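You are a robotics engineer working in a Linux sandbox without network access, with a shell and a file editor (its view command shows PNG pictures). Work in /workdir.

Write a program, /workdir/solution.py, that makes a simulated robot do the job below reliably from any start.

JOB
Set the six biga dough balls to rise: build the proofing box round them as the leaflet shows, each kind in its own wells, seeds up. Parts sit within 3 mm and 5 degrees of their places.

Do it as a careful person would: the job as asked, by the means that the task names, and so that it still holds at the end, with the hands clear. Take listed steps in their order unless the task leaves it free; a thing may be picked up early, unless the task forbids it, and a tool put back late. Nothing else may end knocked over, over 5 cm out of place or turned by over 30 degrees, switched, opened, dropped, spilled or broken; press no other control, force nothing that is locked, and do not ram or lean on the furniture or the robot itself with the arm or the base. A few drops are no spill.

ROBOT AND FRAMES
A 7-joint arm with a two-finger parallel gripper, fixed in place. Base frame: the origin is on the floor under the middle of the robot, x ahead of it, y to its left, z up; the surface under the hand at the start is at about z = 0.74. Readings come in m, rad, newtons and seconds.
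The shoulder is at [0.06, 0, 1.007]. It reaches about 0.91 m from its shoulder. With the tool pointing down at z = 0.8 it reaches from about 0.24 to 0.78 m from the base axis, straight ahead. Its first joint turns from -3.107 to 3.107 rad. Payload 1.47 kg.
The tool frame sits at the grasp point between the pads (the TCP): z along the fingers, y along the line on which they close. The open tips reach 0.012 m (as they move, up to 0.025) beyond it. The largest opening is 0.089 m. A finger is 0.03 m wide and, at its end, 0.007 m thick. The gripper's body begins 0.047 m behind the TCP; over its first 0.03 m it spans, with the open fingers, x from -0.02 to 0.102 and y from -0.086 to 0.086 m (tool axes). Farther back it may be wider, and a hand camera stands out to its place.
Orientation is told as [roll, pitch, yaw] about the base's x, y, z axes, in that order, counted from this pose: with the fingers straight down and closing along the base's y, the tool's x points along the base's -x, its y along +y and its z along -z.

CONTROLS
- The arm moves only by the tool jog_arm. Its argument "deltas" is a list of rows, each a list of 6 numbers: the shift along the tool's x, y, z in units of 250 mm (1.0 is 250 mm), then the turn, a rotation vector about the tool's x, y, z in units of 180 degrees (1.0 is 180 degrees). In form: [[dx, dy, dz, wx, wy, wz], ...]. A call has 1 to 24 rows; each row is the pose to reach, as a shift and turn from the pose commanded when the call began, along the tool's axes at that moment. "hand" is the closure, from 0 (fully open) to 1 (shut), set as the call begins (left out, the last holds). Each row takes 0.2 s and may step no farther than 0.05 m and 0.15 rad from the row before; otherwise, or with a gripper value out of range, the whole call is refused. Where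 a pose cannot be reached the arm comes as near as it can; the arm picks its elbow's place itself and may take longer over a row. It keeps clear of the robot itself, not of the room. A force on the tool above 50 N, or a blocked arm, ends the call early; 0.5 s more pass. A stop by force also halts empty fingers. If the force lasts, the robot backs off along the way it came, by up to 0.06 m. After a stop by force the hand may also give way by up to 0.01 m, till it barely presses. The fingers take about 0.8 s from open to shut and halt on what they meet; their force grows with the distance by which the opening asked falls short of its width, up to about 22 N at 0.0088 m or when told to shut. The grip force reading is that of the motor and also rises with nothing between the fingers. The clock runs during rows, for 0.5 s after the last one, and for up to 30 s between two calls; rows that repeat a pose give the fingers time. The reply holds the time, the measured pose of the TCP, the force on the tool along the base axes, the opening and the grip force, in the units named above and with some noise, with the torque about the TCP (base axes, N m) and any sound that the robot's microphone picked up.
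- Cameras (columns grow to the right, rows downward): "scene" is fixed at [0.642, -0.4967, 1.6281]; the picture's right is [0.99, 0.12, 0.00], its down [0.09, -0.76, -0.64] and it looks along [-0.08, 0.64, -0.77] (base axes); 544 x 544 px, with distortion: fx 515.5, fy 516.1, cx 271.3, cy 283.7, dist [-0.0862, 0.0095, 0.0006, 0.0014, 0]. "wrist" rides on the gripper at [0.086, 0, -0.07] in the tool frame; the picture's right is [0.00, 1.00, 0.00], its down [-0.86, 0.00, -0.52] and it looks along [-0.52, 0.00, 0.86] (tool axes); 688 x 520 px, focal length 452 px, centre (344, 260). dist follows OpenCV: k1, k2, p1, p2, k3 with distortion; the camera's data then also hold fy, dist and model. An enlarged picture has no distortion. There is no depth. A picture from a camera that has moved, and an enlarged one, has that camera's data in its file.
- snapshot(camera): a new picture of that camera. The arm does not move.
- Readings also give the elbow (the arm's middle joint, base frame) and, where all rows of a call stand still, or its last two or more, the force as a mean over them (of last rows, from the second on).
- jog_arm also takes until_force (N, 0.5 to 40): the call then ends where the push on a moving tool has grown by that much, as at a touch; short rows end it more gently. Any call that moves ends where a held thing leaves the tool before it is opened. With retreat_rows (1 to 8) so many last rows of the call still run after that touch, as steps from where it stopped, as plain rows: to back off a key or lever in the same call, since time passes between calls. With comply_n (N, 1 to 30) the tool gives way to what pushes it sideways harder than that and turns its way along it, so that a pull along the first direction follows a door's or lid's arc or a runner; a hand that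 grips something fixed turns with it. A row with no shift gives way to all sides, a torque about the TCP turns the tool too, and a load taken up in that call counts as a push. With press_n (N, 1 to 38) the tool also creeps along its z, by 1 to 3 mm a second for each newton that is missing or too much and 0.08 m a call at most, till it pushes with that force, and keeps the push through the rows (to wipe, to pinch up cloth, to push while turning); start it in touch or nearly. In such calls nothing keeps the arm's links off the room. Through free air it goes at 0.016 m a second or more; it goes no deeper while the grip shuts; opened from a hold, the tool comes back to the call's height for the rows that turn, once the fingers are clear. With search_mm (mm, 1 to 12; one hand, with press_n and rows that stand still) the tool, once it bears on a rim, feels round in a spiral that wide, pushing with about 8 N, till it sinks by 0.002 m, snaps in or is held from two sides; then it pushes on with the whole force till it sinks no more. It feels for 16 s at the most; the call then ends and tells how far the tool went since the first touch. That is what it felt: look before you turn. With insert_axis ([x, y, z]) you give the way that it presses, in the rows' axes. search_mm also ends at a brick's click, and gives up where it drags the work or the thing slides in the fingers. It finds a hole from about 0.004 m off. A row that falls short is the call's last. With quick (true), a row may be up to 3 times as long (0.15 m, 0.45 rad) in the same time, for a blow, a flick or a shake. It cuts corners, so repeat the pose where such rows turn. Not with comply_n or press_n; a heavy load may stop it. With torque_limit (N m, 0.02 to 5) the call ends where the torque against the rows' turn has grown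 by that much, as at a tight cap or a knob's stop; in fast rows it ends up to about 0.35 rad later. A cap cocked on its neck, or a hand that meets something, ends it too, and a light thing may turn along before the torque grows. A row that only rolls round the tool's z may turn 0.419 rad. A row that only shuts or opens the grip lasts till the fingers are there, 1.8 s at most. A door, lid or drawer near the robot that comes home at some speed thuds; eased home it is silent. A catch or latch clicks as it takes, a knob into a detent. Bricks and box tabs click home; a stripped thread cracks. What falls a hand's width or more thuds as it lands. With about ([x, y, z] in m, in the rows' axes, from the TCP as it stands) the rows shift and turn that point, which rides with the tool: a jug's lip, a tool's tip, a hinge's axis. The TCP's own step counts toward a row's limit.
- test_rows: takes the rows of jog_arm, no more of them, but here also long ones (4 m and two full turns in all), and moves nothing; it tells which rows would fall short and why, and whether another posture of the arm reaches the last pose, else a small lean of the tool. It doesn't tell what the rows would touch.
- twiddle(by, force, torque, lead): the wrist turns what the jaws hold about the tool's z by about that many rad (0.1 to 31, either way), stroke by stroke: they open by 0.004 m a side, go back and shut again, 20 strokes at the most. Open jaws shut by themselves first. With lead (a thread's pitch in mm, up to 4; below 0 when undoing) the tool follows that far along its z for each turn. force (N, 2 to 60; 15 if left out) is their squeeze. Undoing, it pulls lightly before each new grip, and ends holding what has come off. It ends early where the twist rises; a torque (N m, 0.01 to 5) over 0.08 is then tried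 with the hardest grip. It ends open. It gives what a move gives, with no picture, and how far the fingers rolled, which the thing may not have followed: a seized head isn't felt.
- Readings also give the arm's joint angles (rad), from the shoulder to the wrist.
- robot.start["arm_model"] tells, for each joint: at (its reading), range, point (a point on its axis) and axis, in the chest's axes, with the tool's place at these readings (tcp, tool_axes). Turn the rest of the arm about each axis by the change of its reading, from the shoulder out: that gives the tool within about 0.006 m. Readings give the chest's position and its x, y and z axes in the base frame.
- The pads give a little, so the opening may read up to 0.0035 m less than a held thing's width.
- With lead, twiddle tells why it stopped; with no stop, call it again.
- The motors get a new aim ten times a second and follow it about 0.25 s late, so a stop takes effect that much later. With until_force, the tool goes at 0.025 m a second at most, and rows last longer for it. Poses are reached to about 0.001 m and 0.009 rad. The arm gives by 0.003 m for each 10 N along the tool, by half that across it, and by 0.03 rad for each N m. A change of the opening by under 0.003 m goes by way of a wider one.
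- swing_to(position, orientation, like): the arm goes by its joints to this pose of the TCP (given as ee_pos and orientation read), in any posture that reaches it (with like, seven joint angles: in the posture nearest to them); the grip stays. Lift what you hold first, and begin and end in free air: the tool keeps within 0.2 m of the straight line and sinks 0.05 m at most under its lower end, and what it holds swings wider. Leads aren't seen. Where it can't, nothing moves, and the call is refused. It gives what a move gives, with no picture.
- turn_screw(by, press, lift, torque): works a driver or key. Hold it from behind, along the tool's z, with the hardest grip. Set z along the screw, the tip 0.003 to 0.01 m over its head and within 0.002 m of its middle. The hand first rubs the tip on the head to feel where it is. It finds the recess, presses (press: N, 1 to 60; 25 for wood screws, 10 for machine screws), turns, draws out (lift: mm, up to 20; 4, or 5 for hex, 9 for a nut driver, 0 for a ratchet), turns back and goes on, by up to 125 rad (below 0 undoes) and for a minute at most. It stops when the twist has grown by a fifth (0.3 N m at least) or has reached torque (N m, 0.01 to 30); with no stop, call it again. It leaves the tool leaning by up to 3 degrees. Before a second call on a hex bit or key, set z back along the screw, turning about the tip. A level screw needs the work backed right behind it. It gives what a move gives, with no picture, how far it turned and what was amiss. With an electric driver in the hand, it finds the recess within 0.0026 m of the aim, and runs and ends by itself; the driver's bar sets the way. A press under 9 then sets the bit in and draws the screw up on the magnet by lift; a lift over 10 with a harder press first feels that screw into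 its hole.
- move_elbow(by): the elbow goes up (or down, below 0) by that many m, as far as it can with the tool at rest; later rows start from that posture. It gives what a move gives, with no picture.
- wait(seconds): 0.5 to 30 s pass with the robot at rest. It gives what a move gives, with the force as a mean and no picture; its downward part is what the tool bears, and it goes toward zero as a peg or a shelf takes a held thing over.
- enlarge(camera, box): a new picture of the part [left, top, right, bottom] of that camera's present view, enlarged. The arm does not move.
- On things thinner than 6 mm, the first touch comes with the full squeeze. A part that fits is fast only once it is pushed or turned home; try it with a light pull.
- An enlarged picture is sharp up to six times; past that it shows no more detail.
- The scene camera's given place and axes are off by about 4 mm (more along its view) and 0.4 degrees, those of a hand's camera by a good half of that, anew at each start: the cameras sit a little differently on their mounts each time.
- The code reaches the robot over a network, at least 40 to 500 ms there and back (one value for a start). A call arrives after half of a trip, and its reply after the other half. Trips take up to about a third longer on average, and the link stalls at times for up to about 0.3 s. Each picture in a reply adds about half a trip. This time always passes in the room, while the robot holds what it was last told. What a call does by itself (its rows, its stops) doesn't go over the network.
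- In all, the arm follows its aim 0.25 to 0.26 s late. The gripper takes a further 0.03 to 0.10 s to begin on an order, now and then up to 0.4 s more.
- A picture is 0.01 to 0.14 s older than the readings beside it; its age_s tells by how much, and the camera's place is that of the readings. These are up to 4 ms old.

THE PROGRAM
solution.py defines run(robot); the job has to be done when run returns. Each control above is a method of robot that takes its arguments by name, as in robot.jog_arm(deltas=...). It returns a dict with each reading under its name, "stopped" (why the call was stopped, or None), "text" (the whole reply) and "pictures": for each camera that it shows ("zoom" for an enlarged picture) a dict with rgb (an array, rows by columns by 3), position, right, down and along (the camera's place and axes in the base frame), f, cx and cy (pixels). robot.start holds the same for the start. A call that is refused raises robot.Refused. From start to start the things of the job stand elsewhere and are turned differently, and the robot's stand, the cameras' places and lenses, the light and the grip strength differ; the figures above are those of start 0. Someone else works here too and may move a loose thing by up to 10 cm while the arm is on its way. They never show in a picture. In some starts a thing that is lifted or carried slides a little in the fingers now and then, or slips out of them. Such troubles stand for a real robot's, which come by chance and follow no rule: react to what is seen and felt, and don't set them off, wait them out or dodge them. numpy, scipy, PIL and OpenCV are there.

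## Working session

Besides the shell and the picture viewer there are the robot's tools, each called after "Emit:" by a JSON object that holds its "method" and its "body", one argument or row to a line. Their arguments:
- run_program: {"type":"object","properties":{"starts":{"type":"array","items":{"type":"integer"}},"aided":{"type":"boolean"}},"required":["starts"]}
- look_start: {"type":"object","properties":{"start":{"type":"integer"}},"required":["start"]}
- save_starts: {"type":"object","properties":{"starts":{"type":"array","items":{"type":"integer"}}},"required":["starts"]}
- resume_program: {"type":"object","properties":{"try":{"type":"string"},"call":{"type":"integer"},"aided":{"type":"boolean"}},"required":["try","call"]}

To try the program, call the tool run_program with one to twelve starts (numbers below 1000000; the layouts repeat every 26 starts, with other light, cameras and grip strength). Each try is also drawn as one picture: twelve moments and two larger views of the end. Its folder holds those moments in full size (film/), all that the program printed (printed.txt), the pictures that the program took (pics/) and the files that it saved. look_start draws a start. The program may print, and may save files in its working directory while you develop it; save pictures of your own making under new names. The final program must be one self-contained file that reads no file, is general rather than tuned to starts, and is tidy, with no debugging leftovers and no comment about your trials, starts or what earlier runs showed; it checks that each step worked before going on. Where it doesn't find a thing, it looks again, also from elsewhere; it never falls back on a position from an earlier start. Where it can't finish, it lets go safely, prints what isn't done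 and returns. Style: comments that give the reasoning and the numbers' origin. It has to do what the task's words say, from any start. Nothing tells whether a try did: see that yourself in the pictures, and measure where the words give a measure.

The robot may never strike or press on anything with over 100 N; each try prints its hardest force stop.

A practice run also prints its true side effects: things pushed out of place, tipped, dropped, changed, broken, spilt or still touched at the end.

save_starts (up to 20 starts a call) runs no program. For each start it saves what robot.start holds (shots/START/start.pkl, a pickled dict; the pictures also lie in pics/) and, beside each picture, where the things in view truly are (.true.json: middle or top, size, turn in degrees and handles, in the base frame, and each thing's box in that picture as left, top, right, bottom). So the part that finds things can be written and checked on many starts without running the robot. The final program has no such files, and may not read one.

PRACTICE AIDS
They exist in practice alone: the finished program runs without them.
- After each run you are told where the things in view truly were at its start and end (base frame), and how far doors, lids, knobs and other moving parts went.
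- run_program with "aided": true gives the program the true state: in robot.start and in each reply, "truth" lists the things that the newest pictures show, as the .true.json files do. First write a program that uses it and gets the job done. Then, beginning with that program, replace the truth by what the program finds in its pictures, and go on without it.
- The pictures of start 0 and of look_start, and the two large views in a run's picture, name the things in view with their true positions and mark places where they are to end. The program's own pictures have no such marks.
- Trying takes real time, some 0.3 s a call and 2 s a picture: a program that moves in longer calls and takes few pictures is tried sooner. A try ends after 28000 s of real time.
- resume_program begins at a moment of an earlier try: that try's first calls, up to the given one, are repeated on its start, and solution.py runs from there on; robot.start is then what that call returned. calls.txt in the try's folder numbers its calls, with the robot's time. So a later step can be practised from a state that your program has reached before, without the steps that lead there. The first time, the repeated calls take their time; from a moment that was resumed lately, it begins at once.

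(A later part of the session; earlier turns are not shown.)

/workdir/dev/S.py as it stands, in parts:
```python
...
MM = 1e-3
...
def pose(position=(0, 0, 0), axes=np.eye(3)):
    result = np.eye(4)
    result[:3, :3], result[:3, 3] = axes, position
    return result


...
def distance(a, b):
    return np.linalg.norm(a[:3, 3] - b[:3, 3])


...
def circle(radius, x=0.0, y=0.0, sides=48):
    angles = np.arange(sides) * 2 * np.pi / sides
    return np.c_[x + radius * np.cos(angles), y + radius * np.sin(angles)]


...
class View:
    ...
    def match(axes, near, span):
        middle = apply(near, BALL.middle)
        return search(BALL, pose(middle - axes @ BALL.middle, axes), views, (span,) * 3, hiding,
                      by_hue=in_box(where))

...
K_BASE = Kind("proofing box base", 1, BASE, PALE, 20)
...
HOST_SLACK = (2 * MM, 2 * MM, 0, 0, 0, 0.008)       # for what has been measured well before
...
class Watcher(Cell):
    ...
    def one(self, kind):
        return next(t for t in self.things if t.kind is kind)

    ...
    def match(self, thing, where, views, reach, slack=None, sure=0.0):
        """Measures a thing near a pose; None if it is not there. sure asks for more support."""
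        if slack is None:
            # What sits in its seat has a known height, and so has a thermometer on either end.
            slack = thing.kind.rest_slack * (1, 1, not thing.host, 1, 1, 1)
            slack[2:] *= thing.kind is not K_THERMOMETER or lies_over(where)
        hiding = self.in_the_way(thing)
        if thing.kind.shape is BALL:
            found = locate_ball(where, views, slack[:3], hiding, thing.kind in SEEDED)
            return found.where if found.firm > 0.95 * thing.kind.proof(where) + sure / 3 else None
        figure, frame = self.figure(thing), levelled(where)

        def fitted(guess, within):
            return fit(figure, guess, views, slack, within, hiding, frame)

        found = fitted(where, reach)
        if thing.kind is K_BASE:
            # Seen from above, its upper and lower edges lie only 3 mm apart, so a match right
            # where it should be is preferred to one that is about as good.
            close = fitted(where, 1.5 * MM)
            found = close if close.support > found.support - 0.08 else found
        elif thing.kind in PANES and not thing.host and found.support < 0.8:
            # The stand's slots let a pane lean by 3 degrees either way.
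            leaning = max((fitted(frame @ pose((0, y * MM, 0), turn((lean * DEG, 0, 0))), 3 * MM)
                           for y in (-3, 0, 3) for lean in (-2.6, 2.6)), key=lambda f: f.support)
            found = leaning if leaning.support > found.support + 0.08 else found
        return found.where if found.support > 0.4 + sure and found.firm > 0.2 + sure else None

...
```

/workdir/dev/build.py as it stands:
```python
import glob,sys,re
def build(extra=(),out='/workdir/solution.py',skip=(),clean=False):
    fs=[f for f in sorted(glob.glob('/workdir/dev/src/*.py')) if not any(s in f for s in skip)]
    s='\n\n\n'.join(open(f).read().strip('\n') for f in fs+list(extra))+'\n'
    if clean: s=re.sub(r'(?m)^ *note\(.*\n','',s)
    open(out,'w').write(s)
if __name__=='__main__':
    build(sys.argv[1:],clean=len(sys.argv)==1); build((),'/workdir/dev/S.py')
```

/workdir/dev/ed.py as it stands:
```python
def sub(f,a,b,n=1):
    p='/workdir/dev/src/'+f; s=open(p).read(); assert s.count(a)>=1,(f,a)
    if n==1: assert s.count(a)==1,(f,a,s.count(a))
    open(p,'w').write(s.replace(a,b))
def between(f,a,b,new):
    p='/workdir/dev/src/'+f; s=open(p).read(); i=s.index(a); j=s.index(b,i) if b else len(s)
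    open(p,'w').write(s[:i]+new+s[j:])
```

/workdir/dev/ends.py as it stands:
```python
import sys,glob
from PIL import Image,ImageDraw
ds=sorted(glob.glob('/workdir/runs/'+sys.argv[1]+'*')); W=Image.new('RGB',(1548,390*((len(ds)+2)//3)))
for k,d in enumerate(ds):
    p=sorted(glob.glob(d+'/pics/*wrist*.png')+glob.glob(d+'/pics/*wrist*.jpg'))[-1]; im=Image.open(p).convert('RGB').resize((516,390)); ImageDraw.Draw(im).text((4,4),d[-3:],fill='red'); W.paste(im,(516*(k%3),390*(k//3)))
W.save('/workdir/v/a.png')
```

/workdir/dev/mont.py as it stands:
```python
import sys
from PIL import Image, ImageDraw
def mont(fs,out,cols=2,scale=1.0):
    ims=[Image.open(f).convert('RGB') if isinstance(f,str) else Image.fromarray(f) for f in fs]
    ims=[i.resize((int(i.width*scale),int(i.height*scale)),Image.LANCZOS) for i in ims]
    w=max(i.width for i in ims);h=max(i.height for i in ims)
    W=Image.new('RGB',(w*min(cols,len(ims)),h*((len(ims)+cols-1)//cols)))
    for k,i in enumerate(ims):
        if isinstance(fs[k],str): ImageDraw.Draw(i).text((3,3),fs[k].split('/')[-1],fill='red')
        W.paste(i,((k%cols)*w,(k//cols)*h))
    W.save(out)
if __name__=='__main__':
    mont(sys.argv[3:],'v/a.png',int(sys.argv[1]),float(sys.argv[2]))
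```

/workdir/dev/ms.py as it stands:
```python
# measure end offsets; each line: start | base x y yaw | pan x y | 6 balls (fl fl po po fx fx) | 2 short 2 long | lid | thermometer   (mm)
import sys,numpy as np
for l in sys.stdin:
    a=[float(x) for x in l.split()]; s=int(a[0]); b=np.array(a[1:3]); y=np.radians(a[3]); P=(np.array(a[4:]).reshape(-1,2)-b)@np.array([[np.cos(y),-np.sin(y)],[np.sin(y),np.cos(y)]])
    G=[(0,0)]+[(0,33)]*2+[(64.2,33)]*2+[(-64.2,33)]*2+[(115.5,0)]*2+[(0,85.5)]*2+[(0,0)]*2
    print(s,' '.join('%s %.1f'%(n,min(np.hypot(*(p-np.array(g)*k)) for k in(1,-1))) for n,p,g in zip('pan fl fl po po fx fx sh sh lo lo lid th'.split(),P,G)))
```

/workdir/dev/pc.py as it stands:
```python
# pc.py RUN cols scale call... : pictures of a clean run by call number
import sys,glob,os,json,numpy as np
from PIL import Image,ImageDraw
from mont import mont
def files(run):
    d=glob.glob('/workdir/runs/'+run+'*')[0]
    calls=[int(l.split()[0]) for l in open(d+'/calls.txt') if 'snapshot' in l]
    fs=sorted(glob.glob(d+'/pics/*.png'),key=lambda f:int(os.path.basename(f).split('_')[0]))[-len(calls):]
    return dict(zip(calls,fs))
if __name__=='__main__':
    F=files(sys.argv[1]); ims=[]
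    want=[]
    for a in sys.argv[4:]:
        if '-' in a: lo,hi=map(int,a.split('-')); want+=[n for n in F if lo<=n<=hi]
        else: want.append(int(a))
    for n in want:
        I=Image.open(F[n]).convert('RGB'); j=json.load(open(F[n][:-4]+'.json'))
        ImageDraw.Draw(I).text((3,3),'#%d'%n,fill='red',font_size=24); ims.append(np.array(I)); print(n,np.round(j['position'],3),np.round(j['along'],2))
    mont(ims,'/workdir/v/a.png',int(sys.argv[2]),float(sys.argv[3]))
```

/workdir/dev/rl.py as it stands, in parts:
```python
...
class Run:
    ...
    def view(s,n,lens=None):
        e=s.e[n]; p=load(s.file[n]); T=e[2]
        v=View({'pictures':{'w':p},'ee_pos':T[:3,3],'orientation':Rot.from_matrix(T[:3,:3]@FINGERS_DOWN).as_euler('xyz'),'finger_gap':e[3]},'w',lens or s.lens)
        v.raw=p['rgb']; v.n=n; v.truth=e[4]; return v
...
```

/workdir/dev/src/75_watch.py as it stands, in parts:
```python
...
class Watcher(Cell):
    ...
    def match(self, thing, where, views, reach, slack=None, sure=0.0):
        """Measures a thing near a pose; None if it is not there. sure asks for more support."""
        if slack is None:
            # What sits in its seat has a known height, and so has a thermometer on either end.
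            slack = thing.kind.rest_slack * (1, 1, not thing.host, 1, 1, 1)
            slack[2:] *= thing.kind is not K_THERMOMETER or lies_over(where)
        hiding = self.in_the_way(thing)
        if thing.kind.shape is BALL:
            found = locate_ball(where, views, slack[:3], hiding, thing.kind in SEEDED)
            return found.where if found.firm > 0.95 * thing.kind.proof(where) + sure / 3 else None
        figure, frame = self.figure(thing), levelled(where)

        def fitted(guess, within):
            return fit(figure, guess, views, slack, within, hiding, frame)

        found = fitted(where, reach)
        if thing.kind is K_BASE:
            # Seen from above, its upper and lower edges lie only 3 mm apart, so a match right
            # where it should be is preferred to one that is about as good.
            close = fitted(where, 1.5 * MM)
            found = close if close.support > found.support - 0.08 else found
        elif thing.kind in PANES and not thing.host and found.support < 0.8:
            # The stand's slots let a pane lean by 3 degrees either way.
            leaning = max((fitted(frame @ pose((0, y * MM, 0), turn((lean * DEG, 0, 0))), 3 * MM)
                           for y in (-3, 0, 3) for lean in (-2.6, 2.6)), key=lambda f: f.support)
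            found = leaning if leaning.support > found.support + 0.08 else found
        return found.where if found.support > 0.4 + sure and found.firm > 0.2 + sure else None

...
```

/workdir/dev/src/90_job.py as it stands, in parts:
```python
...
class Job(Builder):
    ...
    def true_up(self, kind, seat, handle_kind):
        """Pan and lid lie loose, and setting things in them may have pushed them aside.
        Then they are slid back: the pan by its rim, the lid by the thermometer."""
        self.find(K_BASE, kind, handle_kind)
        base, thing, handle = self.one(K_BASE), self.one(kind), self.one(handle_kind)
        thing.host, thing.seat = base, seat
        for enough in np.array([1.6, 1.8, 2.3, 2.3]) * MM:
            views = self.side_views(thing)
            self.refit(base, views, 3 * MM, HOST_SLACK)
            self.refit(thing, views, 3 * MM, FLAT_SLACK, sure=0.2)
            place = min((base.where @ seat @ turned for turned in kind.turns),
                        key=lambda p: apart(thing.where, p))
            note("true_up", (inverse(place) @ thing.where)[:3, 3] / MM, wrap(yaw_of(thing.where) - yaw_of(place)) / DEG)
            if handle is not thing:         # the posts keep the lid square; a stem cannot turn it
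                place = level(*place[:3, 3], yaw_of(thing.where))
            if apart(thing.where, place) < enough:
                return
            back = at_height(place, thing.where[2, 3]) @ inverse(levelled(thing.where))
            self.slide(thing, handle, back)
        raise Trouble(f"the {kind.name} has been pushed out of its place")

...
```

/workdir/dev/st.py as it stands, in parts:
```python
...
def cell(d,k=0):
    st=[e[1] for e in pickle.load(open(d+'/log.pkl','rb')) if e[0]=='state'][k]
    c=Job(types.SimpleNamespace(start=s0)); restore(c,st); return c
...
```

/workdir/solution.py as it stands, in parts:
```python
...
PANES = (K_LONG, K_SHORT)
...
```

```bash
cd /workdir/dev; cp ../solution.py S_old.py; cat > /tmp/e1.py <<'EOF'
from ed import *
sub('75_watch.py','''            found = close if close.support > found.support - 0.08 else found
''','''            found = close if close.support > found.support - 0.08 else found
            if found.support < 0.9 and len(views) > 1 and not self.held:
                # In plain view it should match better: it may have taken one edge for the other.
                beside = max((fitted(frame @ pose((x, y, 0)), 1.5 * MM)
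                              for x, y in circle(1.8 * MM, sides=8)), key=lambda f: f.support)
                found = beside if beside.support > found.support + 0.08 else found
''')
EOF
PYTHONPATH=. python3 /tmp/e1.py; cd ..; python3 - <<'EOF'
import sys; sys.path.insert(0,'dev')
from build import build; build((),'/workdir/dev/S.py')
EOF
cat > dev/t120.py <<'EOF'
import sys,re,time,collections,textwrap,glob
sys.path.insert(0,'dev')
from rl import *
from st import cell
import S; S.note=lambda *a:None
np.set_printoptions(precision=1,linewidth=200,suppress=True)
E=[]
for d in sorted(glob.glob('runs/041_*')):
    r=Run(d[5:]); n=0
    for l in open(d+'/log.txt'):
        m=re.match(r'#(\d+) snapshot',l)
        if m: n=int(m.group(1))
        if l.startswith('true_up'):
            fs=[e for e in r.fits if e[4][-1]==n]; bs=[e for e in fs if e[1]=='BASE']; t=fs[-1]; nm={'PAN':'pan','LID':'lid'}[t[1]]
            vs=[r.view(k) for k in t[4]]; tr=sum([v.truth for v in vs],[]); T=[q for q in tr if q['name'].endswith(nm)]; B=[q for q in tr if 'base' in q['name']]
            c=cell(r.dir,10 if nm=='pan' else 16); old=bs[1][3] if bs[1][6]>bs[0][6]-.08 else bs[0][3]
            new=c.match(c.one(K_BASE),bs[0][2],vs,3*MM,HOST_SLACK)
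            true=(np.array(T[0]['centre'])-B[0]['centre'])[:2]*1e3
            e=[(t[3]-b)[:2,3]*1e3-true for b in (old,new)]; E.append(np.r_[e[0],e[1]])
            if distance(old,new)>.2*MM or np.hypot(*e[1])>1.2: print(d[-3:],nm,n,*e)
E=np.array(E); print(len(E),np.sqrt((E**2).mean(0)))
EOF
time python3 dev/t120.py
```

```text
272 lid 678 [0.3 0.1] [ 0.8 -0.4]
272 lid 702 [0.5 0.2] [0.4 0.1]
275 lid 561 [-0.2  0.2] [-0.  1.]
275 lid 585 [-0.6 -1.1] [-0.6 -1.1]
275 lid 605 [-0.4 -0.9] [-0.3 -0.1]
276 lid 584 [-0.5  0.4] [-0.4  0.2]
276 lid 605 [-1.1  0.9] [-1.1  0.9]
278 lid 538 [-0.5 -0.4] [-0.  -0.9]
286 lid 539 [-0.4 -1.3] [-0.8 -0.9]
286 lid 560 [ 0.2 -1.3] [-0. -1.]
293 lid 711 [-0.8 -1. ] [-0.8 -1. ]
293 lid 735 [-0.5 -1.8] [-0.5 -1.8]
293 lid 754 [-0.6  0.4] [-0.6  2.1]
41 [0.5 0.6 0.5 0.7]
real	0m16.711s
user	0m16.478s
sys	0m0.228s
```

```bash
cd /workdir/dev; cat > /tmp/e1.py <<'EOF'
from ed import *
between('75_watch.py','            if found.support < 0.9 and len(views) > 1','        elif thing.kind in PANES and not thing.host','')
sub('90_job.py','[1.6, 1.8, 2.3, 2.3]','[1.25, 1.6, 2.3, 2.3]')
EOF
PYTHONPATH=. python3 /tmp/e1.py; cd ..; python3 dev/build.py; diff solution.py dev/clean_v2.py; cp solution.py dev/clean_v3.py
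```

```text
2339c2339
<         for enough in np.array([1.25, 1.6, 2.3, 2.3]) * MM:
---
>         for enough in np.array([1.6, 1.8, 2.3, 2.3]) * MM:
```

Emit:
{"method": "run_program", "body": {
  "starts": [326,327,328,329,330,332]
}}

```text
start 326: the program ran to its end; ended at 1097 s after 624 calls; force stops 0; side effects: none; picture: runs/046_start326/film.png
truly, at the start (base frame, m): proofing box base middle [0.461, -0.061, 0.799], turned -92.0 degrees; terracotta warming tile middle [0.308, -0.025, 0.748], turned 82.0 degrees; roll pan middle [0.578, -0.36, 0.752], turned -7.0 degrees; wooden rail middle [0.584, -0.152, 0.75], turned -90.0 degrees; wooden rail middle [0.651, -0.035, 0.75], turned -75.0 degrees; floured dough ball middle [0.308, -0.218, 0.758], turned 153.0 degrees; floured dough ball middle [0.348, -0.456, 0.77], turned -74.0 degrees; poppy seed dough ball middle [0.377, -0.37, 0.77], turned -81.0 degrees; poppy seed dough ball middle [0.406, -0.3, 0.77], turned -90.0 degrees; flax seed dough ball middle [0.368, -0.546, 0.758], turned -2.0 degrees; flax seed dough ball middle [0.49, -0.596, 0.758], turned -75.0 degrees; short side pane middle [0.556, 0.198, 0.797], turned -65.0 degrees; short side pane middle [0.593, 0.215, 0.797], turned -65.0 degrees; long side pane middle [0.629, 0.232, 0.797], turned -65.0 degrees; long side pane middle [0.665, 0.249, 0.797], turned -65.0 degrees; proofing box lid middle [0.36, 0.213, 0.759], turned -90.0 degrees
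truly, at the end (base frame, m): proofing box base middle [0.466, -0.127, 0.799], turned -92.0 degrees; roll pan middle [0.465, -0.127, 0.792], turned 89.0 degrees; wooden rail middle [0.416, -0.126, 0.77], turned 88.0 degrees; floured dough ball middle [0.498, -0.127, 0.802], turned -118.0 degrees; floured dough ball middle [0.433, -0.126, 0.802], turned 89.0 degrees; poppy seed dough ball middle [0.434, -0.064, 0.802], turned -142.0 degrees; poppy seed dough ball middle [0.497, -0.191, 0.802], turned -31.0 degrees; flax seed dough ball middle [0.499, -0.063, 0.802], turned -18.0 degrees; flax seed dough ball middle [0.432, -0.19, 0.802], turned 148.0 degrees; short side pane middle [0.469, -0.013, 0.809], turned 178.0 degrees; short side pane middle [0.463, -0.243, 0.809], turned 178.0 degrees; long side pane middle [0.551, -0.13, 0.809], turned 88.0 degrees; long side pane middle [0.381, -0.125, 0.809], turned 88.0 degrees; proofing box lid middle [0.467, -0.129, 0.868], turned 88.0 degrees; dial thermometer middle [0.466, -0.128, 0.865], turned -59.0 degrees; leaflet middle [0.831, -0.076, 0.873], turned -91.0 degrees
Trying again: the proofing box base is not where it was.
The proofing box is built round the six dough balls.

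start 327: the program ran to its end; ended at 1019 s after 565 calls; force stops 0; side effects: none; picture: runs/046_start327/film.png
truly, at the start (base frame, m): proofing box base middle [0.467, -0.044, 0.799], turned -97.0 degrees; terracotta warming tile middle [0.306, -0.044, 0.748], turned -93.0 degrees; roll pan middle [0.558, -0.306, 0.752], turned -95.0 degrees; wooden rail middle [0.609, -0.067, 0.75], turned -88.0 degrees; wooden rail middle [0.653, -0.063, 0.75], turned -94.0 degrees; floured dough ball middle [0.37, -0.524, 0.758], turned -170.0 degrees; floured dough ball middle [0.398, -0.3, 0.77], turned 132.0 degrees; poppy seed dough ball middle [0.386, -0.395, 0.77], turned 7.0 degrees; poppy seed dough ball middle [0.264, -0.491, 0.763], turned -180.0 degrees; flax seed dough ball middle [0.312, -0.161, 0.758], turned 92.0 degrees; flax seed dough ball middle [0.469, -0.499, 0.758], turned -150.0 degrees; short side pane middle [0.533, 0.201, 0.797], turned -82.0 degrees; short side pane middle [0.573, 0.206, 0.797], turned -82.0 degrees; long side pane middle [0.612, 0.212, 0.797], turned -82.0 degrees; long side pane middle [0.652, 0.217, 0.797], turned -82.0 degrees; proofing box lid middle [0.386, 0.274, 0.759], turned -92.0 degrees
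truly, at the end (base frame, m): proofing box base middle [0.467, -0.044, 0.799], turned -97.0 degrees; roll pan middle [0.467, -0.044, 0.792], turned -97.0 degrees; floured dough ball middle [0.434, -0.041, 0.802], turned -12.0 degrees; floured dough ball middle [0.5, -0.048, 0.802], turned -70.0 degrees; poppy seed dough ball middle [0.492, -0.112, 0.802], turned 136.0 degrees; poppy seed dough ball middle [0.442, 0.023, 0.802], turned 54.0 degrees; flax seed dough ball middle [0.507, 0.015, 0.802], turned 144.0 degrees; flax seed dough ball middle [0.426, -0.104, 0.802], turned -113.0 degrees; short side pane middle [0.481, 0.07, 0.809], turned 173.0 degrees; short side pane middle [0.453, -0.158, 0.809], turned 173.0 degrees; long side pane middle [0.552, -0.054, 0.809], turned 83.0 degrees; long side pane middle [0.383, -0.033, 0.809], turned 83.0 degrees; proofing box lid middle [0.468, -0.043, 0.868], turned -97.0 degrees; dial thermometer middle [0.468, -0.042, 0.865], turned -118.0 degrees; leaflet middle [0.802, -0.04, 0.873], turned -93.0 degrees; slotted pane stand middle [0.591, 0.209, 0.755], turned -82.0 degrees
Trying again: the flax seed dough ball is not where it was.
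The proofing box is built round the six dough balls.

start 328: the program ran to its end; ended at 1296 s after 647 calls; force stops 0; side effects: none; picture: runs/046_start328/film.png
truly, at the start (base frame, m): proofing box base middle [0.444, 0.294, 0.799], turned -44.0 degrees; terracotta warming tile middle [0.413, 0.115, 0.748], turned 128.0 degrees; roll pan middle [0.687, 0.189, 0.752], turned 43.0 degrees; wooden rail middle [0.587, 0.352, 0.75], turned -30.0 degrees; wooden rail middle [0.5, 0.543, 0.75], turned 131.0 degrees; floured dough ball middle [0.554, 0.065, 0.77], turned -124.0 degrees; floured dough ball middle [0.883, -0.043, 0.758], turned -112.0 degrees; poppy seed dough ball middle [0.767, 0.044, 0.758], turned -137.0 degrees; poppy seed dough ball middle [0.668, -0.158, 0.758], turned 53.0 degrees; flax seed dough ball middle [0.771, -0.107, 0.758], turned -16.0 degrees; flax seed dough ball middle [0.617, 0.016, 0.77], turned -48.0 degrees; short side pane middle [0.279, 0.527, 0.797], turned -45.0 degrees; short side pane middle [0.307, 0.555, 0.797], turned -45.0 degrees; long side pane middle [0.336, 0.583, 0.797], turned -45.0 degrees; long side pane middle [0.364, 0.612, 0.797], turned -45.0 degrees; proofing box lid middle [0.176, 0.446, 0.759], turned -46.0 degrees
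truly, at the end (base frame, m): proofing box base middle [0.444, 0.294, 0.799], turned -44.0 degrees; roll pan middle [0.444, 0.294, 0.792], turned 136.0 degrees; floured dough ball middle [0.466, 0.318, 0.802], turned 56.0 degrees; floured dough ball middle [0.42, 0.272, 0.802], turned 69.0 degrees; poppy seed dough ball middle [0.511, 0.275, 0.802], turned 104.0 degrees; poppy seed dough ball middle [0.374, 0.316, 0.802], turned -66.0 degrees; flax seed dough ball middle [0.421, 0.363, 0.802], turned 166.0 degrees; flax seed dough ball middle [0.467, 0.227, 0.802], turned 13.0 degrees; short side pane middle [0.527, 0.215, 0.809], turned 46.0 degrees; short side pane middle [0.362, 0.375, 0.809], turned -134.0 degrees; long side pane middle [0.385, 0.233, 0.809], turned -44.0 degrees; long side pane middle [0.503, 0.356, 0.809], turned -44.0 degrees; proofing box lid middle [0.445, 0.294, 0.868], turned 136.0 degrees; dial thermometer middle [0.444, 0.294, 0.865], turned 81.0 degrees; slotted pane stand middle [0.32, 0.568, 0.755], turned -45.0 degrees
Trying again: a move ended early (stopped in row 1: the held thing left the tool; the commanded pose is now the measured one).
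Trying again: a move ended early (stopped in row 1: the held thing left the tool; the commanded pose is now the measured one).
Trying again: a move ended early (stopped in row 6: the held thing left the tool; the commanded pose is now the measured one).
Trying again: a swing ended early (the held thing left the tool; the commanded pose is now the measured one).
Trying again: a move ended early (stopped in row 7: the held thing left the tool; the commanded pose is now the measured one).
The proofing box is built round the six dough balls.

start 329: the program ran to its end; ended at 1166 s after 571 calls; force stops 0; side effects: none; picture: runs/046_start329/film.png
truly, at the start (base frame, m): proofing box base middle [0.398, 0.337, 0.799], turned -47.0 degrees; terracotta warming tile middle [0.269, 0.221, 0.748], turned -44.0 degrees; roll pan middle [0.682, 0.199, 0.752], turned -138.0 degrees; wooden rail middle [0.502, 0.416, 0.75], turned -43.0 degrees; wooden rail middle [0.576, 0.41, 0.75], turned -45.0 degrees; floured dough ball middle [0.352, 0.12, 0.758], turned -97.0 degrees; floured dough ball middle [0.555, 0.084, 0.77], turned -91.0 degrees; poppy seed dough ball middle [0.604, -0.083, 0.758], turned -19.0 degrees; poppy seed dough ball middle [0.64, 0.015, 0.77], turned 143.0 degrees; flax seed dough ball middle [0.833, 0.048, 0.758], turned -122.0 degrees; flax seed dough ball middle [0.467, 0.055, 0.77], turned 145.0 degrees; short side pane middle [0.223, 0.589, 0.797], turned -30.0 degrees; short side pane middle [0.243, 0.623, 0.797], turned -30.0 degrees; long side pane middle [0.263, 0.658, 0.797], turned -30.0 degrees; long side pane middle [0.283, 0.693, 0.797], turned -30.0 degrees; proofing box lid middle [0.136, 0.453, 0.759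], turned -46.0 degrees
truly, at the end (base frame, m): proofing box base middle [0.398, 0.337, 0.799], turned -47.0 degrees; roll pan middle [0.398, 0.336, 0.792], turned 133.0 degrees; floured dough ball middle [0.421, 0.359, 0.802], turned -69.0 degrees; floured dough ball middle [0.375, 0.313, 0.802], turned -111.0 degrees; poppy seed dough ball middle [0.466, 0.311, 0.802], turned -140.0 degrees; poppy seed dough ball middle [0.332, 0.361, 0.802], turned -69.0 degrees; flax seed dough ball middle [0.379, 0.404, 0.802], turned -49.0 degrees; flax seed dough ball middle [0.418, 0.268, 0.802], turned -157.0 degrees; short side pane middle [0.478, 0.253, 0.809], turned 43.0 degrees; short side pane middle [0.319, 0.421, 0.809], turned 43.0 degrees; long side pane middle [0.336, 0.279, 0.809], turned -47.0 degrees; long side pane middle [0.46, 0.396, 0.809], turned -47.0 degrees; proofing box lid middle [0.399, 0.337, 0.868], turned 133.0 degrees; dial thermometer middle [0.174, 0.443, 0.762], turned -74.0 degrees; slotted pane stand middle [0.246, 0.629, 0.755], turned -30.0 degrees
Trying again: the floured dough ball is not seen in the hand.
Trying again: the dial thermometer had to be laid down first.
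Trying again: a move ended early (the arm fell short).
Trying again: a move ended early (stopped in row 4: the arm was blocked (arm near the robot's body); the commanded pose is now the measured one).
Trying again: a move ended early (stopped in row 1: the arm was blocked (arm near the robot's body); the commanded pose is now the measured one).
Trying again: a move ended early (stopped in row 2: the arm was blocked (arm near the robot's body); the commanded pose is now the measured one).
Trying again: a move ended early (stopped in row 2: the arm was blocked (arm near the robot's body); the commanded pose is now the measured one).
Trying again: a move ended early (the arm fell short).
Giving up: a move ended early (the arm fell short).
Not done: dial thermometer, centring the lid.

start 330: the program ran to its end; ended at 1197 s after 675 calls; force stops 0; side effects: none; picture: runs/046_start330/film.png
truly, at the start (base frame, m): proofing box base middle [0.423, 0.382, 0.799], turned -43.0 degrees; terracotta warming tile middle [0.319, 0.242, 0.748], turned -49.0 degrees; roll pan middle [0.686, 0.232, 0.752], turned -49.0 degrees; wooden rail middle [0.476, 0.519, 0.75], turned -42.0 degrees; wooden rail middle [0.533, 0.543, 0.75], turned 140.0 degrees; floured dough ball middle [0.557, -0.035, 0.763], turned -31.0 degrees; floured dough ball middle [0.613, 0.1, 0.77], turned 17.0 degrees; poppy seed dough ball middle [0.554, 0.17, 0.77], turned 80.0 degrees; poppy seed dough ball middle [0.248, 0.351, 0.758], turned -102.0 degrees; flax seed dough ball middle [0.66, -0.042, 0.758], turned -104.0 degrees; flax seed dough ball middle [0.433, 0.177, 0.758], turned 46.0 degrees; short side pane middle [0.27, 0.616, 0.797], turned -26.0 degrees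; short side pane middle [0.287, 0.652, 0.797], turned -26.0 degrees; long side pane middle [0.305, 0.688, 0.797], turned -26.0 degrees; long side pane middle [0.323, 0.724, 0.797], turned -26.0 degrees; proofing box lid middle [0.139, 0.52, 0.759], turned -49.0 degrees
truly, at the end (base frame, m): proofing box base middle [0.423, 0.382, 0.799], turned -43.0 degrees; roll pan middle [0.425, 0.382, 0.792], turned 137.0 degrees; wooden rail middle [0.389, 0.345, 0.77], turned -43.0 degrees; floured dough ball middle [0.402, 0.358, 0.802], turned -13.0 degrees; floured dough ball middle [0.449, 0.407, 0.802], turned -161.0 degrees; poppy seed dough ball middle [0.356, 0.403, 0.802], turned -99.0 degrees; poppy seed dough ball middle [0.495, 0.363, 0.802], turned 65.0 degrees; flax seed dough ball middle [0.449, 0.317, 0.802], turned 123.0 degrees; flax seed dough ball middle [0.401, 0.451, 0.802], turned 9.0 degrees; short side pane middle [0.507, 0.304, 0.809], turned 47.0 degrees; short side pane middle [0.34, 0.461, 0.809], turned 47.0 degrees; long side pane middle [0.365, 0.319, 0.809], turned -43.0 degrees; long side pane middle [0.482, 0.444, 0.809], turned -43.0 degrees; proofing box lid middle [0.424, 0.383, 0.868], turned 137.0 degrees; dial thermometer middle [0.423, 0.383, 0.865], turned -133.0 degrees; leaflet middle [0.663, 0.617, 0.873], turned -42.0 degrees
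Trying again: a move ended early (stopped in row 1: the held thing left the tool; the commanded pose is now the measured one).
Trying again: a move ended early (stopped in row 7: the held thing left the tool; the commanded pose is now the measured one).
Trying again: a move ended early (stopped in row 7: the held thing left the tool; the commanded pose is now the measured one).
Trying again: the proofing box lid is not where it was.
Trying again: the dial thermometer had to be laid down first.
The proofing box is built round the six dough balls.

start 332: the program ran to its end; ended at 1274 s after 661 calls; force stops 0; side effects: none; picture: runs/046_start332/film.png
truly, at the start (base frame, m): proofing box base middle [0.422, 0.365, 0.799], turned -44.0 degrees; terracotta warming tile middle [0.282, 0.278, 0.748], turned -49.0 degrees; roll pan middle [0.697, 0.226, 0.752], turned -45.0 degrees; wooden rail middle [0.516, 0.457, 0.75], turned -51.0 degrees; wooden rail middle [0.572, 0.545, 0.75], turned -38.0 degrees; floured dough ball middle [0.386, 0.165, 0.758], turned 67.0 degrees; floured dough ball middle [0.595, 0.051, 0.77], turned -118.0 degrees; poppy seed dough ball middle [0.456, 0.115, 0.77], turned 105.0 degrees; poppy seed dough ball middle [0.762, 0.342, 0.758], turned -172.0 degrees; flax seed dough ball middle [0.748, 0.045, 0.758], turned 96.0 degrees; flax seed dough ball middle [0.564, -0.032, 0.764], turned 125.0 degrees; short side pane middle [0.267, 0.604, 0.797], turned -37.0 degrees; short side pane middle [0.291, 0.636, 0.797], turned -37.0 degrees; long side pane middle [0.315, 0.668, 0.797], turned -37.0 degrees; long side pane middle [0.339, 0.7, 0.797], turned -37.0 degrees; proofing box lid middle [0.141,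 0.519, 0.759], turned -42.0 degrees
truly, at the end (base frame, m): proofing box base middle [0.421, 0.364, 0.799], turned -44.0 degrees; roll pan middle [0.421, 0.364, 0.792], turned -44.0 degrees; floured dough ball middle [0.398, 0.341, 0.802], turned 112.0 degrees; floured dough ball middle [0.444, 0.387, 0.802], turned -117.0 degrees; poppy seed dough ball middle [0.491, 0.342, 0.802], turned 106.0 degrees; poppy seed dough ball middle [0.351, 0.385, 0.802], turned 24.0 degrees; flax seed dough ball middle [0.397, 0.432, 0.802], turned -22.0 degrees; flax seed dough ball middle [0.444, 0.296, 0.802], turned 167.0 degrees; short side pane middle [0.504, 0.285, 0.809], turned 46.0 degrees; short side pane middle [0.338, 0.444, 0.809], turned 46.0 degrees; long side pane middle [0.362, 0.304, 0.809], turned -44.0 degrees; long side pane middle [0.48, 0.426, 0.809], turned -44.0 degrees; proofing box lid middle [0.421, 0.364, 0.868], turned 136.0 degrees; dial thermometer middle [0.421, 0.363, 0.865], turned 120.0 degrees; slotted pane stand middle [0.303, 0.653, 0.755], turned -37.0 degrees; leaflet middle [0.684, 0.628, 0.873], turned -44.0 degrees
Trying again: the flax seed dough ball lies 3.2 mm off.
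Trying again: the dial thermometer had to be laid down first.
The proofing box is built round the six dough balls.
```

```bash
cd /workdir; python3 dev/ms.py <<'EOF'
326 466 -127 -91.6 465 -127 498 -127 433 -126 434 -64 497 -191 499 -63 432 -190 469 -13 463 -243 551 -130 381 -125 467 -129 466 -128
327 467 -44 -97 467 -44 434 -41 500 -48 492 -112 442 23 507 15 426 -104 481 70 453 -158 552 -54 383 -33 468 -43 468 -42
328 444 294 -44 444 294 466 318 420 272 511 275 374 316 421 363 467 227 527 215 362 375 385 233 503 356 445 294 444 294
330 423 382 -43.2 425 382 402 358 449 407 356 403 495 363 449 317 401 451 507 304 340 461 365 319 482 444 424 383 423 383
332 421 364 -44 421 364 398 341 444 387 491 342 351 385 397 432 444 296 504 285 338 444 362 304 480 426 421 364 421 363
EOF
tail -62 runs/046_start329/calls.txt | cut -c1-230; python3 dev/ends.py 046
```

```text
326 pan 1.0 fl 1.4 fl 0.1 po 2.2 po 1.1 fx 1.9 fx 0.8 sh 1.5 sh 0.6 lo 0.8 lo 0.6 lid 2.2 th 1.0
327 pan 0.0 fl 1.1 fl 0.2 po 0.3 po 0.7 fx 0.9 fx 0.5 sh 0.6 sh 0.6 lo 0.4 lo 1.0 lid 1.4 th 2.2
328 pan 0.0 fl 1.0 fl 2.0 po 2.8 po 1.5 fx 0.7 fx 1.4 sh 1.2 sh 1.3 lo 0.6 lo 0.6 lid 1.0 th 0.0
330 pan 2.0 fl 1.6 fl 3.5 po 2.6 po 2.8 fx 3.5 fx 2.4 sh 1.1 sh 1.2 lo 0.9 lo 0.6 lid 1.4 th 1.0
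332 pan 0.0 fl 0.7 fl 0.7 po 1.5 po 0.9 fx 0.8 fx 0.4 sh 1.2 sh 0.2 lo 1.6 lo 0.6 lid 0.0 th 1.0
503 997.1 s jog_arm
504 999.2 s jog_arm
505 999.4 s snapshot
506 1004.5 s jog_arm
507 1006.3 s jog_arm
508 1006.5 s snapshot
509 1008.3 s jog_arm
510 1009.7 s jog_arm
511 1009.9 s snapshot
512 1011.2 s jog_arm
513 1012.4 s jog_arm
514 1013.7 s jog_arm
515 1016.1 s jog_arm
516 1017.4 s jog_arm
517 1019.7 s jog_arm
518 1020.9 s jog_arm
519 1022.6 s jog_arm
520 1022.9 s snapshot
521 1024.5 s jog_arm
522 1026.9 s swing_to
523 1027.2 s snapshot
524 1031.2 s swing_to
525 1031.4 s snapshot
526 1034.5 s swing_to
527 1034.8 s snapshot
528 1037.4 s swing_to
529 1037.7 s snapshot
530 1057.7 s jog_arm
531 1060.3 s swing_to
532 1060.6 s snapshot
533 1066.6 s jog_arm
534 1066.8 s snapshot
535 1069.8 s jog_arm
536 1071.1 s jog_arm
537 1072.8 s jog_arm
538 1075.1 s jog_arm
539 1075.4 s snapshot
540 1077.1 s jog_arm
541 1082.5 s swing_to
542 1089.0 s jog_arm
543 1093.9 s jog_arm
544 1095.0 s jog_arm
545 1096.8 s jog_arm
546 1098.9 s jog_arm
547 1100.2 s jog_arm
548 1102.3 s swing_to
549 1102.6 s snapshot
550 1105.2 s swing_to
551 1105.5 s snapshot
552 1119.4 s jog_arm
553 1124.4 s jog_arm
554 1129.2 s jog_arm
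555 1134.2 s jog_arm
556 1138.3 s jog_arm
557 1141.9 s jog_arm
558 1143.9 s jog_arm
559 1147.8 s jog_arm
560 1151.7 s jog_arm
561 1155.7 s jog_arm
562 1160.0 s jog_arm
563 1164.1 s jog_arm
564 1165.4 s jog_arm
```

View /workdir/runs/046_start329/film.png

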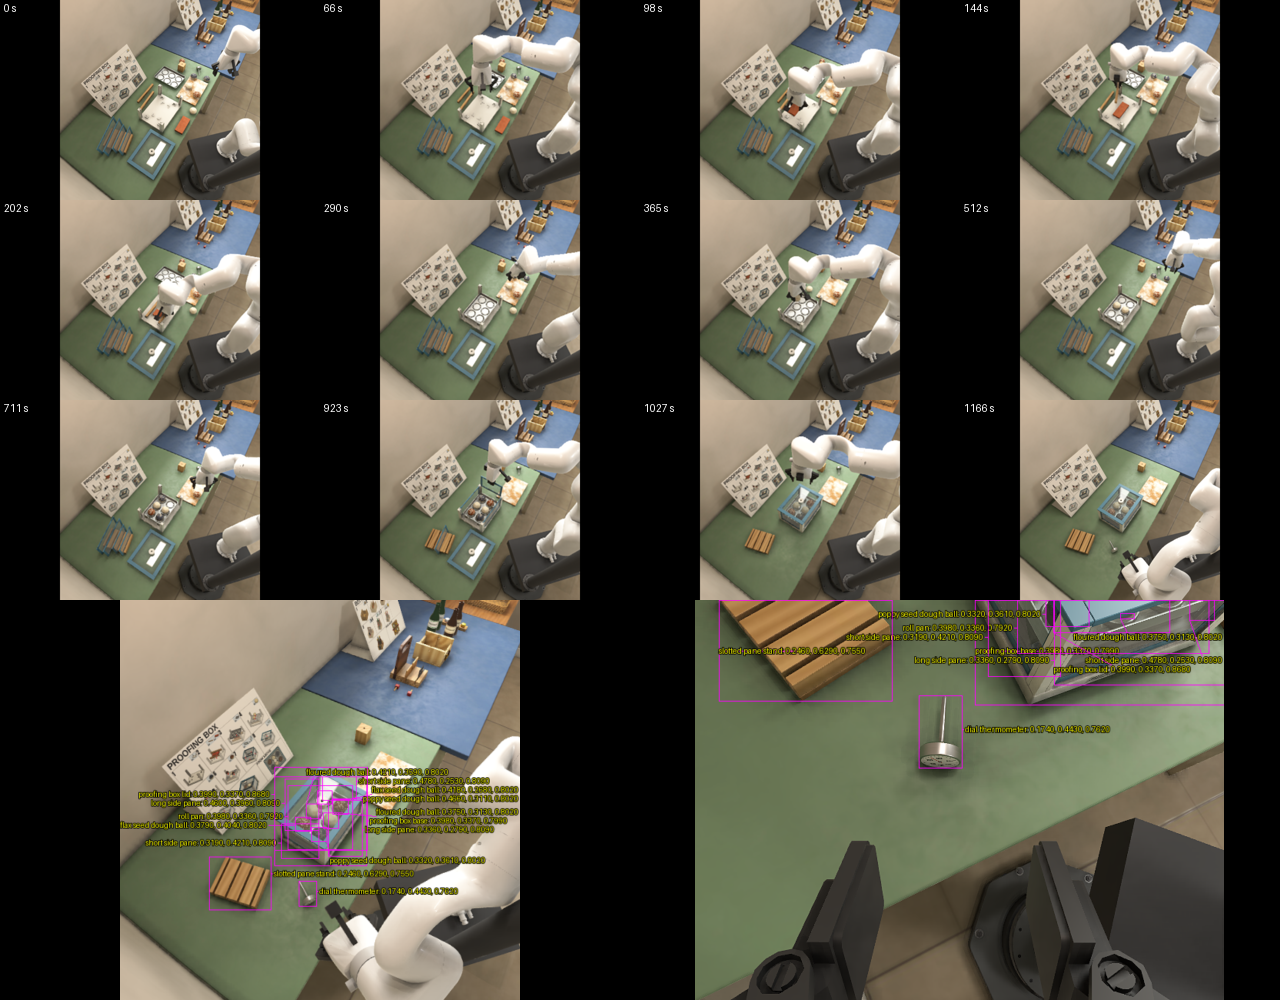

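```bash
cd /workdir; sed -n '/def ceiling/,/def look_at/p' dev/src/70_cell.py; grep -n "def thermometer_rests" -A14 dev/src/65_find.py; tail -8 runs/046_start329/calls.txt; ls runs/046_start329/pics | tail -4; cat runs/046_start329/pics/551_wrist.json | head -c 600; echo; cat dev/st.py | head -30
```

```text
    def ceiling(self):
        """The height above which there is nothing but the leaflet."""
        tops = [(t.kind.shape.corners @ t.where[2, :3]).max() + t.where[2, 3] for t in self.things
                if t.kind is not K_LEAFLET and t is not self.held]
        return max(tops + [TABLE + POST_TOP * MM]) + OVERHEAD

    def aloft(self, tool, gap, laden):
        """The pose from which the hand can travel: over a load, or back along the fingers."""
        lowest = apply(tool, box_corners(hand_boxes(gap)))[:, 2].min()
        if laden and self.held:
            load = apply(tool @ self.in_hand, self.held.kind.shape.corners)
            lowest = min(lowest, load[:, 2].min() - self.held.kind.droop)
        short = max(self.ceiling() - lowest, 0)
        aside = np.zeros(2) if laden and self.held else tool[:2, 2] / tool[2, 2]
        way = np.r_[aside / max(np.linalg.norm(aside) / 0.7, 1), 1]
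        return self.arm.within_reach(shifted(tool, short * way)) if short else tool

    def goes_straight(self, start, goal):
        """Large parts are carried level and in a line; the joints' own way is surer otherwise."""
        return self.held is not None and max(lean_of(start), lean_of(goal)) < 10 * DEG

    def leg(self, start, goal):
        """Poses on the way from start to goal."""
        first, last = self.arm.posture(start), self.arm.posture(goal)
        if last is None:
            return None
        first = self.arm.joints if first is None else first
        shares = np.linspace(0, 1, int(np.abs(last - first).max() / 0.15) + 6)[1:-1]
        poses = [self.arm.forward(first + s * (last - first))[0] for s in shares]
        if self.goes_straight(start, goal):
            for s, p in zip(shares, poses):
                p[:3, 3] = start[:3, 3] + s * (goal[:3, 3] - start[:3, 3])
        return poses

    def rise(self):
        """Lifts the hand over all parts and, by a wall or the leaflet, draws it away from that."""
        arm, cloud = self.arm, self.obstacles()
        up = self.aloft(arm.aim, arm.gap, True)
        if distance(up, arm.aim) > 2 * MM:
            arm.move(up, step=0.025)

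        def room(tool):
            return self.room(tool, arm.gap if self.held else FULL_GAP, cloud, True)

        if room(up) < 11 * MM:
            around = [shifted(up, (*way, 0.01)) for way in circle(0.045, sides=12)]
            arm.move(max([up] + [p for p in around if arm.posture(p) is not None], key=room))

    def travel(self, goal):
        """Goes to a pose aloft: directly, or by a point higher up and nearer to the robot."""
        self.rise()
        start, cloud = self.arm.aim, self.obstacles()
        (a, _), (b, _) = self.arm.bearing(start[:3, 3]), self.arm.bearing(goal[:3, 3])
        routes = [[goal]] + [[raised(start, up), raised(goal, up), goal] for up in (0.03, 0.07)]
        for radius, up, p in itertools.product((0.45, 0.36), (0.04, 0.12), (goal, start)):
            z = max(start[2, 3], goal[2, 3]) + up
            via = pose(self.arm.pivots[0] * (1, 1, 0) + turn(UP * (a + b) / 2) @ (radius, 0, z),
                       tool_axes(yaw_of(p)))
            routes.append([via, goal])
        for route in routes:
            legs = [self.leg(*ends) for ends in zip([start] + route, route)]
            if all(leg is not None and all(self.room(p, self.arm.gap, cloud, True) > 10 * MM
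                                           for p in leg) for leg in legs):
                for leg, p in zip(legs, route):
                    try:
                        if self.goes_straight(self.arm.aim, p):
                            self.arm.move(p, spin=self.arm.spin_to(p))
                        else:
                            self.arm.swing(p)
                    except self.robot.Refused:      # the robot found no way of its own
                        note("REFUSED", self.arm.joints, self.arm.posture(p))
                        self.arm.move(*leg, p)
                return
        raise Trouble("no free way for the hand")

    def look_at(self, target, reach, heading=None, pitch=CAMERA_LEAN):
133:def thermometer_rests(x, y, z=TABLE, ways=LYING):
134-    """Its poses on a surface at height z, with its head over a point."""
135-    for tilt, height, headings in ways:
136-        for k in range(headings):
137-            axes = turn(UP * 2 * np.pi * k / headings) @ turn((0, tilt * DEG, 0))
138-            yield pose(np.array([x, y, z + height * MM]) - axes @ THERMOMETER_HEAD, axes)
139-
140-
141-def lies_over(where):
142-    """Whether a thing lies on its side, rather than standing on either end."""
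143-    return abs(where[2, 2]) < 0.8
144-
145-
146-def locate_thermometer(where, views, hiding):
147-    """Its head's height tells whether it lies on the table or the lid, or stands in its block."""
557 1141.9 s jog_arm
558 1143.9 s jog_arm
559 1147.8 s jog_arm
560 1151.7 s jog_arm
561 1155.7 s jog_arm
562 1160.0 s jog_arm
563 1164.1 s jog_arm
564 1165.4 s jog_arm
601_wrist.json
601_wrist.png
603_wrist.json
603_wrist.png

import sys,pickle,glob,types,numpy as np,time
sys.path.insert(0,'/workdir/dev')
import S
from S import *
S.note=lambda *a:None
np.set_printoptions(suppress=True,linewidth=200,precision=2)
def restore(c, st):
    a = c.arm; a.rest, a.rest_tool, a.pivots, a.axes, a.limits = st["model"]
    c.lens.fix, c.lens.cast, c.table = st['fix'], st['cast'], st['table'].astype(float); c.walls = st.get('walls', c.walls); c.drawn = st.get('drawn', 0); c.arm.aim = st['aim']; c.arm.asked_gap = st['asked']
    names = [x[0] for x in st['things']]; ts = sorted(c.things, key=lambda t: names.index(t.kind.name))
    for t, (k, w, h, si, lost) in zip(ts, st['things']):
        assert k==t.kind.name
        t.home = w; t.where, t.host, t.seat, t.lost = w, ts[h] if h >= 0 else None, STEPS[si[0]][2] if si else None, lost
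s0=pickle.load(open(glob.glob('/workdir/shots/*/start.pkl')[0],'rb'))
def cell(d,k=0):
    st=[e[1] for e in pickle.load(open(d+'/log.pkl','rb')) if e[0]=='state'][k]
    c=Job(types.SimpleNamespace(start=s0)); restore(c,st); return c
def layouts(k=0):
    seen=set()
    for d in sorted(glob.glob('/workdir/runs/0*'))[::-1]:
        n=int(d.split('start')[1].split('_')[0])%26
        if n in seen: continue
        try: c=cell(d,k)
        except Exception as e: continue
        seen.add(n); yield n,d,ccat: runs/046_start329/pics/551_wrist.json: No such file or directory
```

```bash
cd /workdir; python3 dev/pc.py 046_start330 10 0.23 400-612; ls runs/046_start330/pics/*.png | wc -l
```

```text
401 [0.401 0.452 1.002] [-0.  0. -1.]
403 [0.514 0.346 1.056] [-0.31  0.13 -0.94]
405 [0.385 0.47  1.056] [ 0.15 -0.31 -0.94]
408 [0.187 0.66  0.977] [ 0.47 -0.23 -0.85]
410 [0.188 0.662 0.957] [ 0.46 -0.24 -0.85]
418 [0.182 0.714 0.979] [ 0.46 -0.23 -0.86]
420 [0.176 0.706 0.957] [ 0.49 -0.19 -0.85]
425 [0.176 0.704 1.043] [ 0.5  -0.15 -0.85]
427 [0.358 0.562 1.044] [ 0.38 -0.35 -0.86]
430 [0.393 0.529 1.033] [ 0.38 -0.35 -0.86]
433 [0.393 0.528 1.024] [ 0.38 -0.35 -0.86]
435 [0.393 0.528 1.018] [ 0.38 -0.35 -0.86]
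441 [0.393 0.528 0.969] [ 0.38 -0.35 -0.86]
444 [0.165 0.678 0.978] [ 0.47 -0.23 -0.85]
446 [0.159 0.67  0.958] [ 0.48 -0.19 -0.85]
451 [0.16  0.672 1.043] [ 0.48 -0.19 -0.86]
453 [0.241 0.438 1.04 ] [ 0.38 -0.35 -0.86]
456 [0.279 0.405 1.031] [ 0.38 -0.35 -0.86]
461 [0.277 0.403 1.024] [ 0.38 -0.35 -0.86]
463 [0.276 0.403 1.017] [ 0.38 -0.35 -0.86]
469 [0.276 0.403 0.969] [ 0.38 -0.35 -0.86]
472 [0.156 0.597 0.977] [ 0.46 -0.25 -0.86]
474 [0.159 0.604 0.957] [ 0.44 -0.27 -0.86]
482 [0.192 0.671 0.977] [ 0.45 -0.27 -0.85]
484 [0.192 0.669 0.956] [ 0.45 -0.27 -0.85]
489 [0.192 0.667 1.044] [ 0.44 -0.27 -0.86]
492 [0.414 0.201 1.044] [ 0.35  0.38 -0.86]
495 [0.446 0.238 1.034] [ 0.35  0.38 -0.86]
501 [0.445 0.237 1.026] [ 0.35  0.38 -0.86]
503 [0.445 0.238 1.018] [ 0.35  0.38 -0.86]
508 [0.445 0.238 0.97 ] [ 0.35  0.38 -0.86]
511 [0.205 0.697 0.977] [ 0.47 -0.23 -0.85]
513 [0.2   0.69  0.957] [ 0.48 -0.19 -0.85]
518 [0.2   0.686 1.043] [ 0.5  -0.15 -0.86]
520 [0.243 0.357 1.044] [ 0.35  0.38 -0.86]
523 [0.277 0.391 1.032] [ 0.35  0.38 -0.85]
527 [0.276 0.395 1.024] [ 0.36  0.38 -0.85]
529 [0.276 0.395 1.018] [ 0.36  0.38 -0.85]
535 [0.275 0.396 0.97 ] [ 0.36  0.38 -0.85]
538 [0.076 0.465 0.967] [ 0.39  0.34 -0.86]
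541 [0.14  0.52  1.196] [ 0. -0. -1.]
543 [0.004 0.582 1.169] [ 0.31 -0.14 -0.94]
546 [0.054 0.436 0.967] [ 0.39  0.35 -0.85]
548 [0.054 0.436 0.894] [ 0.39  0.35 -0.85]
553 [0.053 0.436 0.987] [ 0.39  0.35 -0.85]
556 [0.515 0.481 0.986] [-0.34 -0.38 -0.86]
559 [0.482 0.444 0.975] [-0.35 -0.38 -0.86]
566 [0.482 0.445 1.003] [-0.35 -0.38 -0.86]
569 [0.513 0.347 1.132] [-0.32  0.13 -0.94]
571 [0.384 0.47  1.132] [ 0.15 -0.31 -0.94]
573 [0.784 0.335 1.079] [-0. -0. -1.]
575 [0.811 0.353 1.078] [-0.08 -0.06 -1.  ]
578 [0.782 0.251 1.036] [-0.22  0.19 -0.96]
580 [0.801 0.332 0.916] [-0.2   0.16 -0.97]
585 [0.807 0.349 1.068] [-0.17  0.2  -0.96]
594 [0.214 0.515 1.085] [-0.  0. -1.]
596 [0.12  0.575 1.065] [ 0.29 -0.18 -0.94]
599 [0.071 0.44  1.04 ] [ 0.25  0.13 -0.96]
601 [0.158 0.488 0.911] [ 0.24  0.13 -0.96]
606 [0.183 0.5   1.047] [ 0.24  0.13 -0.96]
610 [0.39  0.232 0.972] [ 0.21  0.94 -0.27]
202
```

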